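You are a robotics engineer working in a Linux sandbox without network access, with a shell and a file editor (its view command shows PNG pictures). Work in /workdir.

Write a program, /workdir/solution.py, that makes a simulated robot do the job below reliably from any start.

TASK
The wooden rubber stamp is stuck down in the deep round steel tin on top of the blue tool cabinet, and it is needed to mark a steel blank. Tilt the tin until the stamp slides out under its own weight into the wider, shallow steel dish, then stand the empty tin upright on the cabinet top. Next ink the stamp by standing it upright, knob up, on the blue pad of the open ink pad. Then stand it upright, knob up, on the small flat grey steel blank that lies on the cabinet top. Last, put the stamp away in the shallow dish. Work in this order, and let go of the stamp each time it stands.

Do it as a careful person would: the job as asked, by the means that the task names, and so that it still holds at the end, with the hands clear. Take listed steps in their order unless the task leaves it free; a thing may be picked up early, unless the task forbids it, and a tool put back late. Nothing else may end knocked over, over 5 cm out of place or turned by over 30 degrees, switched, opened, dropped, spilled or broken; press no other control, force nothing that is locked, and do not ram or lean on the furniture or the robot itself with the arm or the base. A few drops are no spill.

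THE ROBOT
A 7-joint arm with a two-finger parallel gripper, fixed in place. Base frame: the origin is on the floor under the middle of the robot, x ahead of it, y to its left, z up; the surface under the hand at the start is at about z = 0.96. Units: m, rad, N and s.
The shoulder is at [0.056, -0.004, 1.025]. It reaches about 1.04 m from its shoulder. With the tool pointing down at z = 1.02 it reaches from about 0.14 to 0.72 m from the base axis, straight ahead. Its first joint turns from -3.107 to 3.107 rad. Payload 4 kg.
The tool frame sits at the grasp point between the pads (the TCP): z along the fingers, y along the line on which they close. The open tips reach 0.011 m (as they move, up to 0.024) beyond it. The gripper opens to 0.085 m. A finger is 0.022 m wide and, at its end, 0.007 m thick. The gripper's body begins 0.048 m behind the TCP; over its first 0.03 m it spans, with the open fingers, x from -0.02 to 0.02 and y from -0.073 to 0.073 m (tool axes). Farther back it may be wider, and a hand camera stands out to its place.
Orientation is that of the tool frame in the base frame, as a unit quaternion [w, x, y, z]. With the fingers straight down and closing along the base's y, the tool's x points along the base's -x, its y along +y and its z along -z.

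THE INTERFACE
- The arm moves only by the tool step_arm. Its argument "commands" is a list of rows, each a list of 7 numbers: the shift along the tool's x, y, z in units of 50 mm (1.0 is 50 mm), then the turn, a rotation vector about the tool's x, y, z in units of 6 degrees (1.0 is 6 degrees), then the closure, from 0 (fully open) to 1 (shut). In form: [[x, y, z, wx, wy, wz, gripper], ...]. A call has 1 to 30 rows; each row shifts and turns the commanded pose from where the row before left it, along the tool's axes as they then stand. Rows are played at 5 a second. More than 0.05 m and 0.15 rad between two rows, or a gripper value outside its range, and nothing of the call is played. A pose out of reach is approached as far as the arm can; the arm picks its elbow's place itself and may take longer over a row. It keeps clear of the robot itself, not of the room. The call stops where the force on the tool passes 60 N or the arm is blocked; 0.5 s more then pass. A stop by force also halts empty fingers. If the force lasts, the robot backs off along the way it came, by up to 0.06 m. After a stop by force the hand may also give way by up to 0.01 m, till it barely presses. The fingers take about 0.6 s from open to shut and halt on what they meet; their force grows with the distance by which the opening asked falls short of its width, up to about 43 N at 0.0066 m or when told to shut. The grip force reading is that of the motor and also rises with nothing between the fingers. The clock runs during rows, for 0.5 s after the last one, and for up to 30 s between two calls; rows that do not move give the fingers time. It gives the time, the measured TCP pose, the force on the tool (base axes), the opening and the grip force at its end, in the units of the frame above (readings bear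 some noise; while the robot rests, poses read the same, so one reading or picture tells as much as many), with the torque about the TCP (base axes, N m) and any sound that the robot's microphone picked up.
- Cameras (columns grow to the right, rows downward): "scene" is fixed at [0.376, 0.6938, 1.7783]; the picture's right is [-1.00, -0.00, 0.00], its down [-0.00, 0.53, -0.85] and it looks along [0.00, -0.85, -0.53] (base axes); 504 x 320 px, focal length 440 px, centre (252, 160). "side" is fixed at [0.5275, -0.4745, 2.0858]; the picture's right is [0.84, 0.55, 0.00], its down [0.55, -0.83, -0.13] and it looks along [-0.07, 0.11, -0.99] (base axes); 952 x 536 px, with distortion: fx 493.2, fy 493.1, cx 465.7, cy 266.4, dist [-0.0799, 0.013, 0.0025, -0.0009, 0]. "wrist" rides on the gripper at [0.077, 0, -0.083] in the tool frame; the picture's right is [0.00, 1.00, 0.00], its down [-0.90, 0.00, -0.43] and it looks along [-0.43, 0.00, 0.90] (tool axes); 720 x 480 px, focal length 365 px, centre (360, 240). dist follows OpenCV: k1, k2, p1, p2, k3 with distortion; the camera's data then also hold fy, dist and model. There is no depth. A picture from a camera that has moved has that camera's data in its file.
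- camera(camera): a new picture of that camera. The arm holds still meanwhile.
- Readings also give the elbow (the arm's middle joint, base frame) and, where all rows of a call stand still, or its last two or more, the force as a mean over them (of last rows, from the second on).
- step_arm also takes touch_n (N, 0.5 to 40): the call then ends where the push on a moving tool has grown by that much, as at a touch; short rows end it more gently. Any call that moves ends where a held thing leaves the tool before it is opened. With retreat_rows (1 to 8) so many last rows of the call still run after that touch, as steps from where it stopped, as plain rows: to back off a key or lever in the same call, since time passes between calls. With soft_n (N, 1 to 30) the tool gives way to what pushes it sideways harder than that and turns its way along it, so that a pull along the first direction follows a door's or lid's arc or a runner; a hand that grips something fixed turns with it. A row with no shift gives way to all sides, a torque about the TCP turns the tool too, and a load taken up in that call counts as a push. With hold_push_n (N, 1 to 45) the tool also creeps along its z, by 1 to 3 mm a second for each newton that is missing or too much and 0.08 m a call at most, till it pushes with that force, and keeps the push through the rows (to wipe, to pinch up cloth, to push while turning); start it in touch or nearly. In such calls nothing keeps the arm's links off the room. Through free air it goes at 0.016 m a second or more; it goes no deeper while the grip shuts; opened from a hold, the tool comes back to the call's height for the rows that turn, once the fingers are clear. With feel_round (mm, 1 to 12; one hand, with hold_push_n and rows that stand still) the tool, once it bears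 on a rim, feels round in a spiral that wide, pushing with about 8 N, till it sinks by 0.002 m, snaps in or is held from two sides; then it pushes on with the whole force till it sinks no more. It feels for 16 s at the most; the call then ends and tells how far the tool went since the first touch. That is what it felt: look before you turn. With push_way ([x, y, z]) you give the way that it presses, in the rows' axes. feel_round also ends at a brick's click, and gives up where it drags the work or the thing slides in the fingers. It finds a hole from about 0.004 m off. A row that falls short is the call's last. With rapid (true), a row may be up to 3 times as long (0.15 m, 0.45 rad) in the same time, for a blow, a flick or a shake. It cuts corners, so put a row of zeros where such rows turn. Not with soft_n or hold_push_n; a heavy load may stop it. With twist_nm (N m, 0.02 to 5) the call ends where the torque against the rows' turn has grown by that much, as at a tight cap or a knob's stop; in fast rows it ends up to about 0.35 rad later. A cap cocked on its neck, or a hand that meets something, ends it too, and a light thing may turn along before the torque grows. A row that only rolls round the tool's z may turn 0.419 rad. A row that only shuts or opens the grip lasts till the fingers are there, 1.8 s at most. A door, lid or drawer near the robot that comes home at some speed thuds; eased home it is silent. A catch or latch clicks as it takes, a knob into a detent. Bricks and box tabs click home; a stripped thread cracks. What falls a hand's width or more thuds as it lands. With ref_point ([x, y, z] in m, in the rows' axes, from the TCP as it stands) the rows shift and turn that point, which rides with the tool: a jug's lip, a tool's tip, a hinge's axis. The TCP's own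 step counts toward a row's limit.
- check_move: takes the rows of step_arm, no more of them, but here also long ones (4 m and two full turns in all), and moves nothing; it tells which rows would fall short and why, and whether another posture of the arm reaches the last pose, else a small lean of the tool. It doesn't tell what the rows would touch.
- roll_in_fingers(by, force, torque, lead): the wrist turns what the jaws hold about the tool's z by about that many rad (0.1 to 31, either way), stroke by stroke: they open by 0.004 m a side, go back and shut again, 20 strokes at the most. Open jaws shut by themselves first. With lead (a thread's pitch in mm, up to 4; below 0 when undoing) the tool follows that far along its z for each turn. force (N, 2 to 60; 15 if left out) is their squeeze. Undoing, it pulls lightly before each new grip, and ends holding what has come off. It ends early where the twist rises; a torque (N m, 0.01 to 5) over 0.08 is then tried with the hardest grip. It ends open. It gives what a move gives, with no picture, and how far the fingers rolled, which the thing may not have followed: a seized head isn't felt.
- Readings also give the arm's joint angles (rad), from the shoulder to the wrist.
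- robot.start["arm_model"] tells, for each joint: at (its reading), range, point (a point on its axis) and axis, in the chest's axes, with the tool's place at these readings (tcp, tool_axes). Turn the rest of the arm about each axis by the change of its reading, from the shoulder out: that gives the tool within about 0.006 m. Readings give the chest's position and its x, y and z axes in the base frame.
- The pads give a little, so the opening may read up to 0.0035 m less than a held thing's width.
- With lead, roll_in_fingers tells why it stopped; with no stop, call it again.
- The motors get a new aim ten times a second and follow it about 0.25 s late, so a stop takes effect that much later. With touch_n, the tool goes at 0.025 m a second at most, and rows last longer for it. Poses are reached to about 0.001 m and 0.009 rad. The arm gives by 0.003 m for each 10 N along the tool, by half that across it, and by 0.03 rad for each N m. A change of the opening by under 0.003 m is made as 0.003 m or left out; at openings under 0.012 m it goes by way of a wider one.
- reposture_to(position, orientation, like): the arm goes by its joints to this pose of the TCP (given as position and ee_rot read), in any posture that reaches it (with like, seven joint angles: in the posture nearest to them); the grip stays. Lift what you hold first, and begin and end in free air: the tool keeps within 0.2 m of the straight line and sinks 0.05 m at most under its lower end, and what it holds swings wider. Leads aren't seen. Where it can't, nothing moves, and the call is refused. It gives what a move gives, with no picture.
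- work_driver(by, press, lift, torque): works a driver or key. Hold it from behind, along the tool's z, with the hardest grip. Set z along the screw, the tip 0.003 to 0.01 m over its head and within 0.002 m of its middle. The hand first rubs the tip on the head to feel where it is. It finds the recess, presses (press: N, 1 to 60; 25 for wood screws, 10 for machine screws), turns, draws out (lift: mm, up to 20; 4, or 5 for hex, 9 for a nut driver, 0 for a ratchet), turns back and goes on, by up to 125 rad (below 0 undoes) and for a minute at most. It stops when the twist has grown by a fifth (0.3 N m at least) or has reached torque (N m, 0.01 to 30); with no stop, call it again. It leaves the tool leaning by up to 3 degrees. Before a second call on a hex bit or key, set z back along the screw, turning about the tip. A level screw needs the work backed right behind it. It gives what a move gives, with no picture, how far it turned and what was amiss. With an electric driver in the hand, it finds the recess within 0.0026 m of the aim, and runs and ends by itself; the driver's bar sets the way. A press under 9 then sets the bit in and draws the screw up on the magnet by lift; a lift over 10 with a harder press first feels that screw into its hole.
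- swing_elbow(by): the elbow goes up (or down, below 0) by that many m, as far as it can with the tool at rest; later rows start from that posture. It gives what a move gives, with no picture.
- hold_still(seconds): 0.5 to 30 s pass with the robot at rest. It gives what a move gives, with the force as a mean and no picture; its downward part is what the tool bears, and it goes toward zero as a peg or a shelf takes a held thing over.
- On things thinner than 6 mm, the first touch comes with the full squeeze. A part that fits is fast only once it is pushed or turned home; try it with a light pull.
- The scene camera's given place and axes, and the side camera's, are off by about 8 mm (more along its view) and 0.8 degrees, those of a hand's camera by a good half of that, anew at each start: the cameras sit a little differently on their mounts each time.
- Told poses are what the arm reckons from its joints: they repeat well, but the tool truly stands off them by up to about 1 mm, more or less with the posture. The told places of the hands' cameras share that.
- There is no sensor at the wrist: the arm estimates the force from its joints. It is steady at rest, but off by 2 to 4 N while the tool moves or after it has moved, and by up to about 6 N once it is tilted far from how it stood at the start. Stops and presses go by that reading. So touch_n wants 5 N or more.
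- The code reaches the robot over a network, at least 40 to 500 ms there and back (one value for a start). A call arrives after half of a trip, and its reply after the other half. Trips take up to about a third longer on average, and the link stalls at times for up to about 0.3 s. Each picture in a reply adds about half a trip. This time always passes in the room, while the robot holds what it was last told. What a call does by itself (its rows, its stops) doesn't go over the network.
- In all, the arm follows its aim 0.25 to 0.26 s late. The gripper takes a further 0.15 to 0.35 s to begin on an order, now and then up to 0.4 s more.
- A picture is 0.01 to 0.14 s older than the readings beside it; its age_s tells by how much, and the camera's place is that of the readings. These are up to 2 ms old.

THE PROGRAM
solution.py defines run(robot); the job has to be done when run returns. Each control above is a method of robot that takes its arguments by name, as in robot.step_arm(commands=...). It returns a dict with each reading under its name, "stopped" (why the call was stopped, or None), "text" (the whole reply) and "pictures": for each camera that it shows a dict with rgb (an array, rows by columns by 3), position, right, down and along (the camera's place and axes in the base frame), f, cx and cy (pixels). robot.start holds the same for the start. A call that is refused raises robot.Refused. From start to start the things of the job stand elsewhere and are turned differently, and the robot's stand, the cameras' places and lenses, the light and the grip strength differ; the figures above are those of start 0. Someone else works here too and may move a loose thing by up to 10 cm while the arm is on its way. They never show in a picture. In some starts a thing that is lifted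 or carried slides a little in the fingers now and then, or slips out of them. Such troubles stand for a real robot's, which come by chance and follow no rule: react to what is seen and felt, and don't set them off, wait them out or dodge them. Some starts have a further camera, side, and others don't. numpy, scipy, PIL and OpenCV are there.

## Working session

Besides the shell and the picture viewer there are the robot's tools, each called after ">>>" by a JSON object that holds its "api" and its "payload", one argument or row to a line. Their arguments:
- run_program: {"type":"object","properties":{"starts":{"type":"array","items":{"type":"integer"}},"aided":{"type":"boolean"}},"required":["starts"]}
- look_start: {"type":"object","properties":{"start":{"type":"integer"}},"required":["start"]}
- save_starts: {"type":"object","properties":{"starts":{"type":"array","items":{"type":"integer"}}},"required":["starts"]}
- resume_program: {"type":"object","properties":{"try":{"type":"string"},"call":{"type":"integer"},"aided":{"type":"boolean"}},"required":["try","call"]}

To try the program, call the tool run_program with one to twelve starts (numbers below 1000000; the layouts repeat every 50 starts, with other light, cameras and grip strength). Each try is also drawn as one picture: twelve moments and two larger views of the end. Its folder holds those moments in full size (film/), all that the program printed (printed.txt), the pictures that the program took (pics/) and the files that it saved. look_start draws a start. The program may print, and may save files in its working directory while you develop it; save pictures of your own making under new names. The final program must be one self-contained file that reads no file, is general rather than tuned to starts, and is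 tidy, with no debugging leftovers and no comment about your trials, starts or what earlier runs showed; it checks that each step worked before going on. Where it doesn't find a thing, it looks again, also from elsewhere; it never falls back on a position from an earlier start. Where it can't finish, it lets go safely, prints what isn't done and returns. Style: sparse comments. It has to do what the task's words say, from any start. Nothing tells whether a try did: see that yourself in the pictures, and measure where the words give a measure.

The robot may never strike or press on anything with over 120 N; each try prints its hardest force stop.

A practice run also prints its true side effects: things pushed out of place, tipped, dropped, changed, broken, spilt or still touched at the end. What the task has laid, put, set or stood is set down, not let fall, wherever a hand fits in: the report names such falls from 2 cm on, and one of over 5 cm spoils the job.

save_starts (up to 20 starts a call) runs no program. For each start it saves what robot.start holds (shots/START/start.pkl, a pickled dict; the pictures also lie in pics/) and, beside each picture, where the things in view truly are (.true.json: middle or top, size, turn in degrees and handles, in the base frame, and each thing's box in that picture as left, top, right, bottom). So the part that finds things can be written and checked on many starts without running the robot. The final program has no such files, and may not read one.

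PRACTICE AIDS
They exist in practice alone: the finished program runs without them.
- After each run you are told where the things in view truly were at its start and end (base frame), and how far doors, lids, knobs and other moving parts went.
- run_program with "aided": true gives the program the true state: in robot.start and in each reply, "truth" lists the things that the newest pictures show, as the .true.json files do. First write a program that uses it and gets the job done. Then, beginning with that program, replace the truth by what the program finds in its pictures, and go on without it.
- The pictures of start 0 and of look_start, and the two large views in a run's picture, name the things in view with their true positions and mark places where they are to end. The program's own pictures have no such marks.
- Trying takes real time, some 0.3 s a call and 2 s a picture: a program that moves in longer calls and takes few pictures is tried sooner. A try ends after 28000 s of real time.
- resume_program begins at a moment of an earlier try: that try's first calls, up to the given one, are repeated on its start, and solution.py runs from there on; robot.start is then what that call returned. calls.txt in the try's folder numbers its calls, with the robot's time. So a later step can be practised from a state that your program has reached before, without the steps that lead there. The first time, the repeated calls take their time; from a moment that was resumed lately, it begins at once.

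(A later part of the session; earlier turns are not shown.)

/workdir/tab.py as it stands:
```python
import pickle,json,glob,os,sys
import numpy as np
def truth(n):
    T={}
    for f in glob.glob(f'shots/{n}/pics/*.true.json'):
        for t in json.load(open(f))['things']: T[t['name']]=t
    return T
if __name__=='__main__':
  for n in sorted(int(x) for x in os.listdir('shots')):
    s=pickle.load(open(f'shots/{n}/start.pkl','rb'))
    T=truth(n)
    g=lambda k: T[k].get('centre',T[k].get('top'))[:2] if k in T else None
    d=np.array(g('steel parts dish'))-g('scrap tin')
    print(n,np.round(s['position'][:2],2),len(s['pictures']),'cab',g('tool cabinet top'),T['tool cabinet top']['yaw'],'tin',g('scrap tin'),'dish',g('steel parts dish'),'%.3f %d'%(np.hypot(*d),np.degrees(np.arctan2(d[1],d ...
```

View /workdir/v/m1.png

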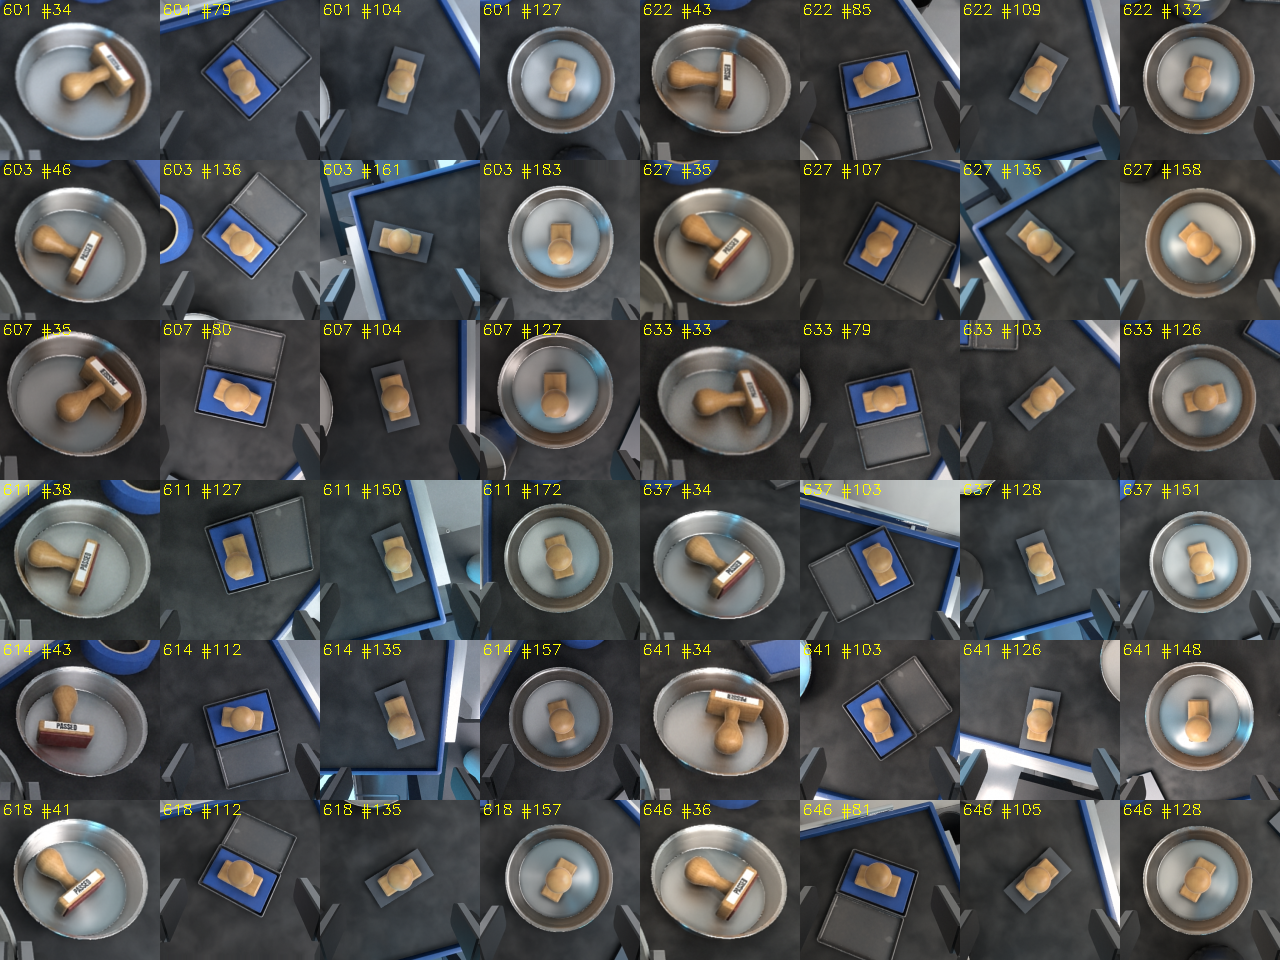

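View /workdir/runs/028_start618/film.png

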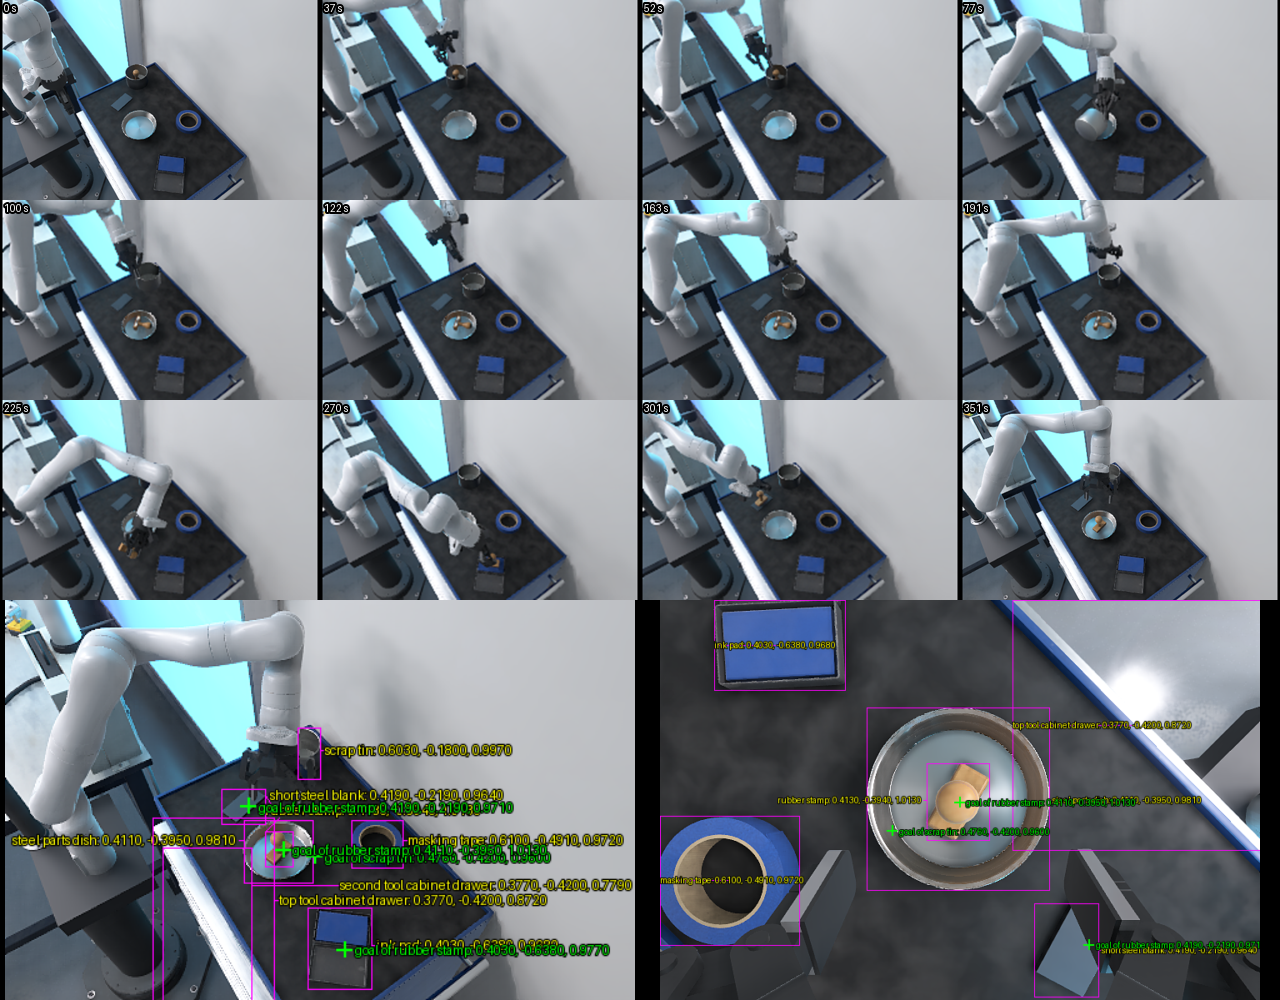

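View /workdir/runs/028_start641/film.png

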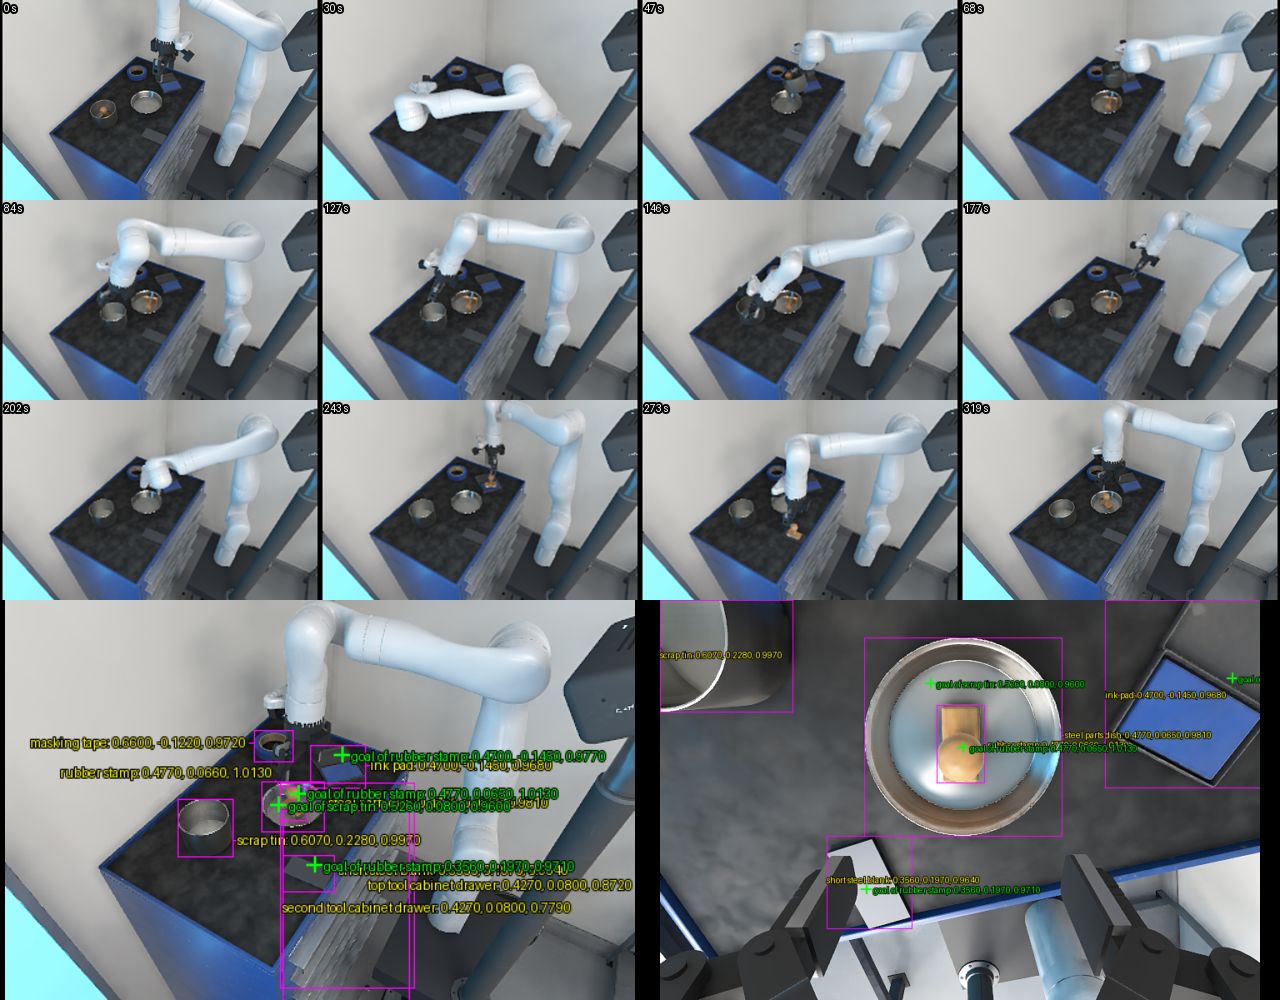

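>>> {"api": "run_program", "payload": {
  "starts": [700,705,709,712,716,719,720,725,729,735,743,747]
}}

```text
start 700: the program ran to its end; ended at 250 s after 101 calls; force stops 0; side effects: none; picture: runs/029_start700/film.png
truly, at the start (base frame, m): scrap tin middle [0.55, -0.268, 0.997], turned -90.0 degrees; steel parts dish middle [0.509, -0.46, 0.981], turned -95.0 degrees; tool cabinet top top [0.476, -0.42, 0.96], turned -90.0 degrees; rubber stamp middle [0.55, -0.268, 1.003], turned -90.0 degrees; ink pad middle [0.348, -0.536, 0.968], turned 1.0 degrees; short steel blank middle [0.38, -0.257, 0.964], turned -77.0 degrees
truly, at the end (base frame, m): scrap tin middle [0.55, -0.261, 0.997], turned -95.0 degrees; steel parts dish middle [0.509, -0.46, 0.981], turned -95.0 degrees; tool cabinet top top [0.476, -0.42, 0.96], turned -90.0 degrees; rubber stamp middle [0.507, -0.46, 1.013], turned -75.0 degrees; ink pad middle [0.348, -0.536, 0.968], turned 1.0 degrees; short steel blank middle [0.38, -0.257, 0.964], turned -77.0 degrees; masking tape middle [0.61, -0.618, 0.972], turned -90.0 degrees; top tool cabinet drawer middle [0.377, -0.42, 0.872], slid to 0.0 (shut 0.0, open 0.375); second tool cabinet drawer middle [0.377, -0.42, 0.779], slid to 0.0 (shut 0.0, open 0.375)
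truly, parts that move: top tool cabinet drawer slides from 0 (shut) to 375 (open) mm: 0 at the start, 0 to 0 on the way, 0 at the end; second tool cabinet drawer slides from 0 (shut) to 375 (open) mm: 0 at the start, 0 to 0 on the way, 0 at the end; third tool cabinet drawer slides from 0 (shut) to 375 (open) mm: 0 at the start, 0 to 0 on the way, 0 at the end
Done.

start 705: the program ran to its end; ended at 349 s after 136 calls; force stops 0; side effects: none; picture: runs/029_start705/film.png
truly, at the start (base frame, m): scrap tin middle [0.6, -0.247, 0.997], turned -90.0 degrees; steel parts dish middle [0.566, -0.437, 0.981], turned 93.0 degrees; tool cabinet top top [0.526, -0.42, 0.96], turned -90.0 degrees; rubber stamp middle [0.6, -0.247, 1.003], turned -90.0 degrees; ink pad middle [0.387, -0.383, 0.968], turned 7.0 degrees; short steel blank middle [0.422, -0.233, 0.964], turned -110.0 degrees
truly, at the end (base frame, m): scrap tin middle [0.612, -0.209, 0.997], turned -82.0 degrees; steel parts dish middle [0.566, -0.436, 0.981], turned 92.0 degrees; tool cabinet top top [0.526, -0.42, 0.96], turned -90.0 degrees; rubber stamp middle [0.567, -0.433, 1.013], turned -105.0 degrees; ink pad middle [0.388, -0.384, 0.968], turned 7.0 degrees; short steel blank middle [0.422, -0.233, 0.964], turned -110.0 degrees; masking tape middle [0.66, -0.597, 0.972], turned -90.0 degrees; top tool cabinet drawer middle [0.427, -0.42, 0.872], slid to 0.0 (shut 0.0, open 0.375); second tool cabinet drawer middle [0.427, -0.42, 0.779], slid to 0.0 (shut 0.0, open 0.375)
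truly, parts that move: top tool cabinet drawer slides from 0 (shut) to 375 (open) mm: 0 at the start, 0 to 0 on the way, 0 at the end; second tool cabinet drawer slides from 0 (shut) to 375 (open) mm: 0 at the start, 0 to 0 on the way, 0 at the end; third tool cabinet drawer slides from 0 (shut) to 375 (open) mm: 0 at the start, 0 to 0 on the way, 0 at the end; fourth tool cabinet drawer slides from 0 (shut) to 375 (open) mm: 0 at the start, 0 to 0 on the way, 0 at the end
the stamp has slipped out of the fingers
Done.

start 709: the program ran to its end; ended at 244 s after 104 calls; force stops 0; side effects: none; picture: runs/029_start709/film.png
truly, at the start (base frame, m): scrap tin middle [0.6, -0.215, 0.997], turned -90.0 degrees; steel parts dish middle [0.529, -0.39, 0.981], turned 177.0 degrees; tool cabinet top top [0.526, -0.37, 0.96], turned -90.0 degrees; rubber stamp middle [0.6, -0.215, 1.003], turned -90.0 degrees; ink pad middle [0.397, -0.583, 0.968], turned 122.0 degrees; short steel blank middle [0.386, -0.294, 0.964], turned 53.0 degrees
truly, at the end (base frame, m): scrap tin middle [0.603, -0.194, 0.997], turned -91.0 degrees; steel parts dish middle [0.529, -0.39, 0.981], turned 177.0 degrees; tool cabinet top top [0.526, -0.37, 0.96], turned -90.0 degrees; rubber stamp middle [0.532, -0.39, 1.013], turned -105.0 degrees; ink pad middle [0.397, -0.583, 0.968], turned 122.0 degrees; short steel blank middle [0.386, -0.294, 0.964], turned 53.0 degrees; top tool cabinet drawer middle [0.427, -0.37, 0.872], slid to 0.0 (shut 0.0, open 0.375); masking tape middle [0.66, -0.565, 0.972], turned -90.0 degrees; second tool cabinet drawer middle [0.427, -0.37, 0.779], slid to 0.0 (shut 0.0, open 0.375)
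truly, parts that move: top tool cabinet drawer slides from 0 (shut) to 375 (open) mm: 0 at the start, 0 to 0 on the way, 0 at the end; second tool cabinet drawer slides from 0 (shut) to 375 (open) mm: 0 at the start, 0 to 0 on the way, 0 at the end; third tool cabinet drawer slides from 0 (shut) to 375 (open) mm: 0 at the start, 0 to 0 on the way, 0 at the end; fourth tool cabinet drawer slides from 0 (shut) to 375 (open) mm: 0 at the start, 0 to 0 on the way, 0 at the end
Done.

start 712: the program ran to its end; ended at 242 s after 104 calls; force stops 0; side effects: none; picture: runs/029_start712/film.png
truly, at the start (base frame, m): scrap tin middle [0.55, -0.198, 0.997], turned -90.0 degrees; steel parts dish middle [0.58, -0.354, 0.981], turned -90.0 degrees; tool cabinet top top [0.476, -0.42, 0.96], turned -90.0 degrees; rubber stamp middle [0.55, -0.198, 1.003], turned -90.0 degrees; ink pad middle [0.433, -0.594, 0.968], turned 63.0 degrees; short steel blank middle [0.427, -0.307, 0.964], turned 47.0 degrees; top tool cabinet drawer middle [0.377, -0.42, 0.872], slid to 0.0 (shut 0.0, open 0.375)
truly, at the end (base frame, m): scrap tin middle [0.543, -0.179, 0.997], turned -76.0 degrees; steel parts dish middle [0.58, -0.354, 0.981], turned -90.0 degrees; tool cabinet top top [0.476, -0.42, 0.96], turned -90.0 degrees; rubber stamp middle [0.579, -0.355, 1.013], turned -150.0 degrees; ink pad middle [0.433, -0.594, 0.968], turned 63.0 degrees; short steel blank middle [0.427, -0.307, 0.964], turned 47.0 degrees; masking tape middle [0.61, -0.548, 0.972], turned -90.0 degrees; top tool cabinet drawer middle [0.377, -0.42, 0.872], slid to 0.0 (shut 0.0, open 0.375); second tool cabinet drawer middle [0.377, -0.42, 0.779], slid to 0.0 (shut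 0.0, open 0.375)
truly, parts that move: top tool cabinet drawer slides from 0 (shut) to 375 (open) mm: 0 at the start, 0 to 0 on the way, 0 at the end; second tool cabinet drawer slides from 0 (shut) to 375 (open) mm: 0 at the start, 0 to 0 on the way, 0 at the end; third tool cabinet drawer slides from 0 (shut) to 375 (open) mm: 0 at the start, 0 to 0 on the way, 0 at the end
Done.

start 716: the program ran to its end; ended at 274 s after 108 calls; force stops 0; side effects: none; picture: runs/029_start716/film.png
truly, at the start (base frame, m): scrap tin middle [0.6, -0.116, 0.997], turned -90.0 degrees; steel parts dish middle [0.615, -0.295, 0.981], turned 177.0 degrees; tool cabinet top top [0.526, -0.37, 0.96], turned -90.0 degrees; rubber stamp middle [0.6, -0.116, 1.003], turned -90.0 degrees; ink pad middle [0.433, -0.606, 0.968], turned 158.0 degrees; short steel blank middle [0.441, -0.27, 0.964], turned 149.0 degrees; top tool cabinet drawer middle [0.427, -0.37, 0.872], slid to 0.0 (shut 0.0, open 0.375)
truly, at the end (base frame, m): scrap tin middle [0.6, -0.132, 0.997], turned -94.0 degrees; steel parts dish middle [0.615, -0.295, 0.981], turned 177.0 degrees; tool cabinet top top [0.526, -0.37, 0.96], turned -90.0 degrees; rubber stamp middle [0.617, -0.293, 1.013], turned 150.0 degrees; ink pad middle [0.433, -0.606, 0.968], turned 158.0 degrees; short steel blank middle [0.441, -0.27, 0.964], turned 149.0 degrees; masking tape middle [0.66, -0.466, 0.972], turned -90.0 degrees; top tool cabinet drawer middle [0.427, -0.37, 0.872], slid to 0.0 (shut 0.0, open 0.375); second tool cabinet drawer middle [0.427, -0.37, 0.779], slid to 0.0 (shut 0.0, open 0.375)
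truly, parts that move: top tool cabinet drawer slides from 0 (shut) to 375 (open) mm: 0 at the start, 0 to 0 on the way, 0 at the end; second tool cabinet drawer slides from 0 (shut) to 375 (open) mm: 0 at the start, 0 to 0 on the way, 0 at the end; third tool cabinet drawer slides from 0 (shut) to 375 (open) mm: 0 at the start, 0 to 0 on the way, 0 at the end
Done.

start 719: the program ran to its end; ended at 256 s after 103 calls; force stops 0; side effects: none; picture: runs/029_start719/film.png
truly, at the start (base frame, m): scrap tin middle [0.55, -0.29, 0.997], turned -90.0 degrees; steel parts dish middle [0.54, -0.44, 0.981], turned -90.0 degrees; tool cabinet top top [0.476, -0.37, 0.96], turned -90.0 degrees; rubber stamp middle [0.55, -0.29, 1.003], turned -90.0 degrees; ink pad middle [0.365, -0.608, 0.968], turned 90.0 degrees; short steel blank middle [0.321, -0.139, 0.964], turned 179.0 degrees
truly, at the end (base frame, m): scrap tin middle [0.556, -0.234, 0.997], turned -57.0 degrees; steel parts dish middle [0.54, -0.44, 0.981], turned -90.0 degrees; tool cabinet top top [0.476, -0.37, 0.96], turned -90.0 degrees; rubber stamp middle [0.541, -0.44, 1.013], turned -29.0 degrees; ink pad middle [0.365, -0.608, 0.968], turned 90.0 degrees; short steel blank middle [0.321, -0.139, 0.964], turned 179.0 degrees; masking tape middle [0.61, -0.64, 0.972], turned -90.0 degrees; top tool cabinet drawer middle [0.377, -0.37, 0.872], slid to 0.0 (shut 0.0, open 0.375); second tool cabinet drawer middle [0.377, -0.37, 0.779], slid to 0.0 (shut 0.0, open 0.375)
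truly, parts that move: top tool cabinet drawer slides from 0 (shut) to 375 (open) mm: 0 at the start, 0 to 0 on the way, 0 at the end; second tool cabinet drawer slides from 0 (shut) to 375 (open) mm: 0 at the start, 0 to 0 on the way, 0 at the end; third tool cabinet drawer slides from 0 (shut) to 375 (open) mm: 0 at the start, 0 to 0 on the way, 0 at the end; fourth tool cabinet drawer slides from 0 (shut) to 375 (open) mm: 0 at the start, 0 to 0 on the way, 0 at the end
Done.

start 720: the program ran to its end; ended at 243 s after 101 calls; force stops 0; side effects: none; picture: runs/029_start720/film.png
truly, at the start (base frame, m): scrap tin middle [0.55, -0.146, 0.997], turned -90.0 degrees; steel parts dish middle [0.54, -0.336, 0.981], turned 88.0 degrees; tool cabinet top top [0.476, -0.32, 0.96], turned -90.0 degrees; rubber stamp middle [0.55, -0.146, 1.003], turned -90.0 degrees; ink pad middle [0.348, -0.429, 0.968], turned -51.0 degrees; short steel blank middle [0.408, -0.044, 0.964], turned -85.0 degrees; top tool cabinet drawer middle [0.377, -0.32, 0.872], slid to 0.0 (shut 0.0, open 0.375)
truly, at the end (base frame, m): scrap tin middle [0.564, -0.135, 0.997], turned -96.0 degrees; steel parts dish middle [0.54, -0.336, 0.981], turned 88.0 degrees; tool cabinet top top [0.476, -0.32, 0.96], turned -90.0 degrees; rubber stamp middle [0.54, -0.337, 1.013], turned -89.0 degrees; ink pad middle [0.348, -0.429, 0.968], turned -51.0 degrees; short steel blank middle [0.408, -0.044, 0.964], turned -85.0 degrees; masking tape middle [0.61, -0.496, 0.972], turned -90.0 degrees; top tool cabinet drawer middle [0.377, -0.32, 0.872], slid to 0.0 (shut 0.0, open 0.375)
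truly, parts that move: top tool cabinet drawer slides from 0 (shut) to 375 (open) mm: 0 at the start, 0 to 0 on the way, 0 at the end; second tool cabinet drawer slides from 0 (shut) to 375 (open) mm: 0 at the start, 0 to 0 on the way, 0 at the end
Done.

start 725: the program ran to its end; ended at 333 s after 130 calls; force stops 0; side effects: none; picture: runs/029_start725/film.png
truly, at the start (base frame, m): scrap tin middle [0.55, -0.119, 0.997], turned -90.0 degrees; steel parts dish middle [0.525, -0.294, 0.981], turned 84.0 degrees; tool cabinet top top [0.476, -0.37, 0.96], turned -90.0 degrees; rubber stamp middle [0.55, -0.119, 1.003], turned -90.0 degrees; ink pad middle [0.477, -0.482, 0.968], turned 180.0 degrees; short steel blank middle [0.425, -0.099, 0.964], turned 73.0 degrees
truly, at the end (base frame, m): scrap tin middle [0.555, -0.133, 0.997], turned -106.0 degrees; steel parts dish middle [0.525, -0.294, 0.981], turned 84.0 degrees; tool cabinet top top [0.476, -0.37, 0.96], turned -90.0 degrees; rubber stamp middle [0.524, -0.294, 1.013], turned -135.0 degrees; ink pad middle [0.477, -0.482, 0.968], turned 180.0 degrees; short steel blank middle [0.425, -0.099, 0.964], turned 73.0 degrees; masking tape middle [0.61, -0.469, 0.972], turned -90.0 degrees; top tool cabinet drawer middle [0.377, -0.37, 0.872], slid to 0.0 (shut 0.0, open 0.375); second tool cabinet drawer middle [0.377, -0.37, 0.779], slid to 0.0 (shut 0.0, open 0.375)
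truly, parts that move: top tool cabinet drawer slides from 0 (shut) to 375 (open) mm: 0 at the start, 0 to 0 on the way, 0 at the end; second tool cabinet drawer slides from 0 (shut) to 375 (open) mm: 0 at the start, 0 to 0 on the way, 0 at the end; third tool cabinet drawer slides from 0 (shut) to 375 (open) mm: 0 at the start, 0 to 0 on the way, 0 at the end; fourth tool cabinet drawer slides from 0 (shut) to 375 (open) mm: 0 at the start, 0 to 0 on the way, 0 at the end
Done.

start 729: the program ran to its end; ended at 325 s after 121 calls; force stops 0; side effects: none; picture: runs/029_start729/film.png
truly, at the start (base frame, m): scrap tin middle [0.55, -0.142, 0.997], turned -90.0 degrees; steel parts dish middle [0.52, -0.335, 0.981], turned -101.0 degrees; tool cabinet top top [0.476, -0.37, 0.96], turned -90.0 degrees; rubber stamp middle [0.55, -0.142, 1.003], turned -90.0 degrees; ink pad middle [0.425, -0.576, 0.968], turned 9.0 degrees; short steel blank middle [0.35, -0.313, 0.964], turned 53.0 degrees
truly, at the end (base frame, m): scrap tin middle [0.548, -0.128, 0.997], turned -69.0 degrees; steel parts dish middle [0.52, -0.335, 0.981], turned -101.0 degrees; tool cabinet top top [0.476, -0.37, 0.96], turned -90.0 degrees; rubber stamp middle [0.519, -0.334, 1.013], turned -62.0 degrees; ink pad middle [0.425, -0.576, 0.968], turned 9.0 degrees; short steel blank middle [0.35, -0.313, 0.964], turned 53.0 degrees; masking tape middle [0.61, -0.492, 0.972], turned -90.0 degrees; top tool cabinet drawer middle [0.377, -0.37, 0.872], slid to 0.0 (shut 0.0, open 0.375); second tool cabinet drawer middle [0.377, -0.37, 0.779], slid to 0.0 (shut 0.0, open 0.375)
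truly, parts that move: top tool cabinet drawer slides from 0 (shut) to 375 (open) mm: 0 at the start, 0 to 0 on the way, 0 at the end; second tool cabinet drawer slides from 0 (shut) to 375 (open) mm: 0 at the start, 0 to 0 on the way, 0 at the end; third tool cabinet drawer slides from 0 (shut) to 375 (open) mm: 0 at the start, 0 to 0 on the way, 0 at the end
the stamp has slipped out of the fingers
Done.

start 735: the program ran to its end; ended at 307 s after 120 calls; force stops 0; side effects: none; picture: runs/029_start735/film.png
truly, at the start (base frame, m): scrap tin middle [0.55, -0.084, 0.997], turned -90.0 degrees; steel parts dish middle [0.461, -0.232, 0.981], turned -93.0 degrees; tool cabinet top top [0.476, -0.32, 0.96], turned -90.0 degrees; rubber stamp middle [0.55, -0.084, 1.003], turned -90.0 degrees; ink pad middle [0.383, -0.409, 0.968], turned -64.0 degrees; short steel blank middle [0.371, -0.074, 0.964], turned 71.0 degrees
truly, at the end (base frame, m): scrap tin middle [0.604, -0.078, 0.997], turned -68.0 degrees; steel parts dish middle [0.461, -0.232, 0.981], turned -93.0 degrees; tool cabinet top top [0.476, -0.32, 0.96], turned -90.0 degrees; rubber stamp middle [0.461, -0.232, 1.013], turned 45.0 degrees; ink pad middle [0.383, -0.409, 0.968], turned -64.0 degrees; short steel blank middle [0.371, -0.074, 0.964], turned 71.0 degrees; top tool cabinet drawer middle [0.377, -0.32, 0.872], slid to 0.0 (shut 0.0, open 0.375); masking tape middle [0.61, -0.434, 0.972], turned -90.0 degrees; second tool cabinet drawer middle [0.377, -0.32, 0.779], slid to 0.0 (shut 0.0, open 0.375)
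truly, parts that move: top tool cabinet drawer slides from 0 (shut) to 375 (open) mm: 0 at the start, 0 to 0 on the way, 0 at the end; second tool cabinet drawer slides from 0 (shut) to 375 (open) mm: 0 at the start, 0 to 0 on the way, 0 at the end; third tool cabinet drawer slides from 0 (shut) to 375 (open) mm: 0 at the start, 0 to 0 on the way, 0 at the end; fourth tool cabinet drawer slides from 0 (shut) to 375 (open) mm: 0 at the start, 0 to 0 on the way, 0 at the end
the stamp has slipped out of the fingers
Done.

start 743: the program ran to its end; ended at 310 s after 125 calls; force stops 0; side effects: none; picture: runs/029_start743/film.png
truly, at the start (base frame, m): scrap tin middle [0.55, -0.14, 0.997], turned -90.0 degrees; steel parts dish middle [0.514, -0.312, 0.981], turned 1.0 degrees; tool cabinet top top [0.476, -0.37, 0.96], turned -90.0 degrees; rubber stamp middle [0.55, -0.14, 1.003], turned -90.0 degrees; ink pad middle [0.433, -0.522, 0.968], turned 53.0 degrees; short steel blank middle [0.339, -0.13, 0.964], turned -140.0 degrees; top tool cabinet drawer middle [0.377, -0.37, 0.872], slid to 0.0 (shut 0.0, open 0.375)
truly, at the end (base frame, m): scrap tin middle [0.549, -0.132, 0.997], turned -97.0 degrees; steel parts dish middle [0.514, -0.312, 0.981], turned 1.0 degrees; tool cabinet top top [0.476, -0.37, 0.96], turned -90.0 degrees; rubber stamp middle [0.513, -0.317, 1.013], turned -60.0 degrees; ink pad middle [0.433, -0.522, 0.968], turned 53.0 degrees; short steel blank middle [0.339, -0.13, 0.964], turned -140.0 degrees; masking tape middle [0.61, -0.49, 0.972], turned -90.0 degrees; top tool cabinet drawer middle [0.377, -0.37, 0.872], slid to 0.0 (shut 0.0, open 0.375); second tool cabinet drawer middle [0.377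, -0.37, 0.779], slid to 0.0 (shut 0.0, open 0.375)
truly, parts that move: top tool cabinet drawer slides from 0 (shut) to 375 (open) mm: 0 at the start, 0 to 0 on the way, 0 at the end; second tool cabinet drawer slides from 0 (shut) to 375 (open) mm: 0 at the start, 0 to 0 on the way, 0 at the end; third tool cabinet drawer slides from 0 (shut) to 375 (open) mm: 0 at the start, 0 to 0 on the way, 0 at the end; fourth tool cabinet drawer slides from 0 (shut) to 375 (open) mm: 0 at the start, 0 to 0 on the way, 0 at the end
the stamp has slipped out of the fingers
Done.

start 747: the program ran to its end; ended at 333 s after 124 calls; force stops 0; side effects: none; picture: runs/029_start747/film.png
truly, at the start (base frame, m): scrap tin middle [0.6, -0.184, 0.997], turned -90.0 degrees; steel parts dish middle [0.569, -0.365, 0.981], turned -110.0 degrees; tool cabinet top top [0.526, -0.42, 0.96], turned -90.0 degrees; rubber stamp middle [0.6, -0.184, 1.003], turned -90.0 degrees; ink pad middle [0.427, -0.57, 0.968], turned -134.0 degrees; short steel blank middle [0.386, -0.297, 0.964], turned 109.0 degrees
truly, at the end (base frame, m): scrap tin middle [0.603, -0.176, 0.997], turned -94.0 degrees; steel parts dish middle [0.569, -0.365, 0.981], turned -110.0 degrees; tool cabinet top top [0.526, -0.42, 0.96], turned -90.0 degrees; rubber stamp middle [0.568, -0.366, 1.013], turned -60.0 degrees; ink pad middle [0.427, -0.57, 0.968], turned -134.0 degrees; short steel blank middle [0.386, -0.297, 0.964], turned 109.0 degrees; masking tape middle [0.66, -0.534, 0.972], turned -90.0 degrees; top tool cabinet drawer middle [0.427, -0.42, 0.872], slid to 0.0 (shut 0.0, open 0.375); second tool cabinet drawer middle [0.427, -0.42, 0.779], slid to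 0.0 (shut 0.0, open 0.375)
truly, parts that move: top tool cabinet drawer slides from 0 (shut) to 375 (open) mm: 0 at the start, 0 to 0 on the way, 0 at the end; second tool cabinet drawer slides from 0 (shut) to 375 (open) mm: 0 at the start, 0 to 0 on the way, 0 at the end; third tool cabinet drawer slides from 0 (shut) to 375 (open) mm: 0 at the start, 0 to 0 on the way, 0 at the end; fourth tool cabinet drawer slides from 0 (shut) to 375 (open) mm: 0 at the start, 0 to 0 on the way, 0 at the end
Done.
```

```bash
cd /workdir && python3 chk.py 29 && cmp solution.py solution_final2.py && cmp solution.py runs/029_start747/solution.py && echo same && cat runs/028_*/printed.txt runs/029_*/printed.txt | sort | uniq -c
```

```text
same
     24 Done.
      6 the stamp has slipped out of the fingers
      2 the tin has slipped out of the fingers
```

View /workdir/v/m1.png

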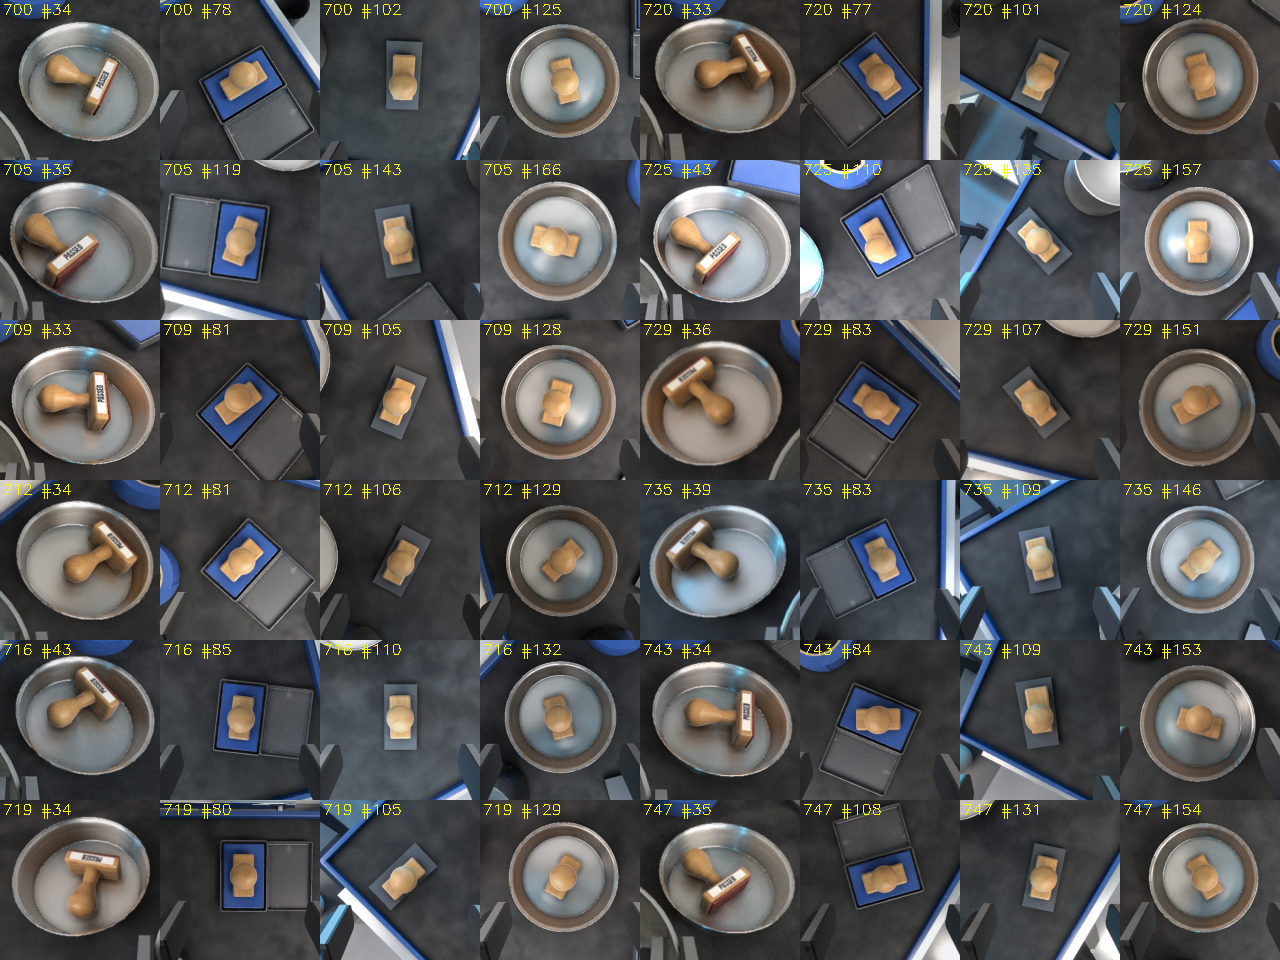

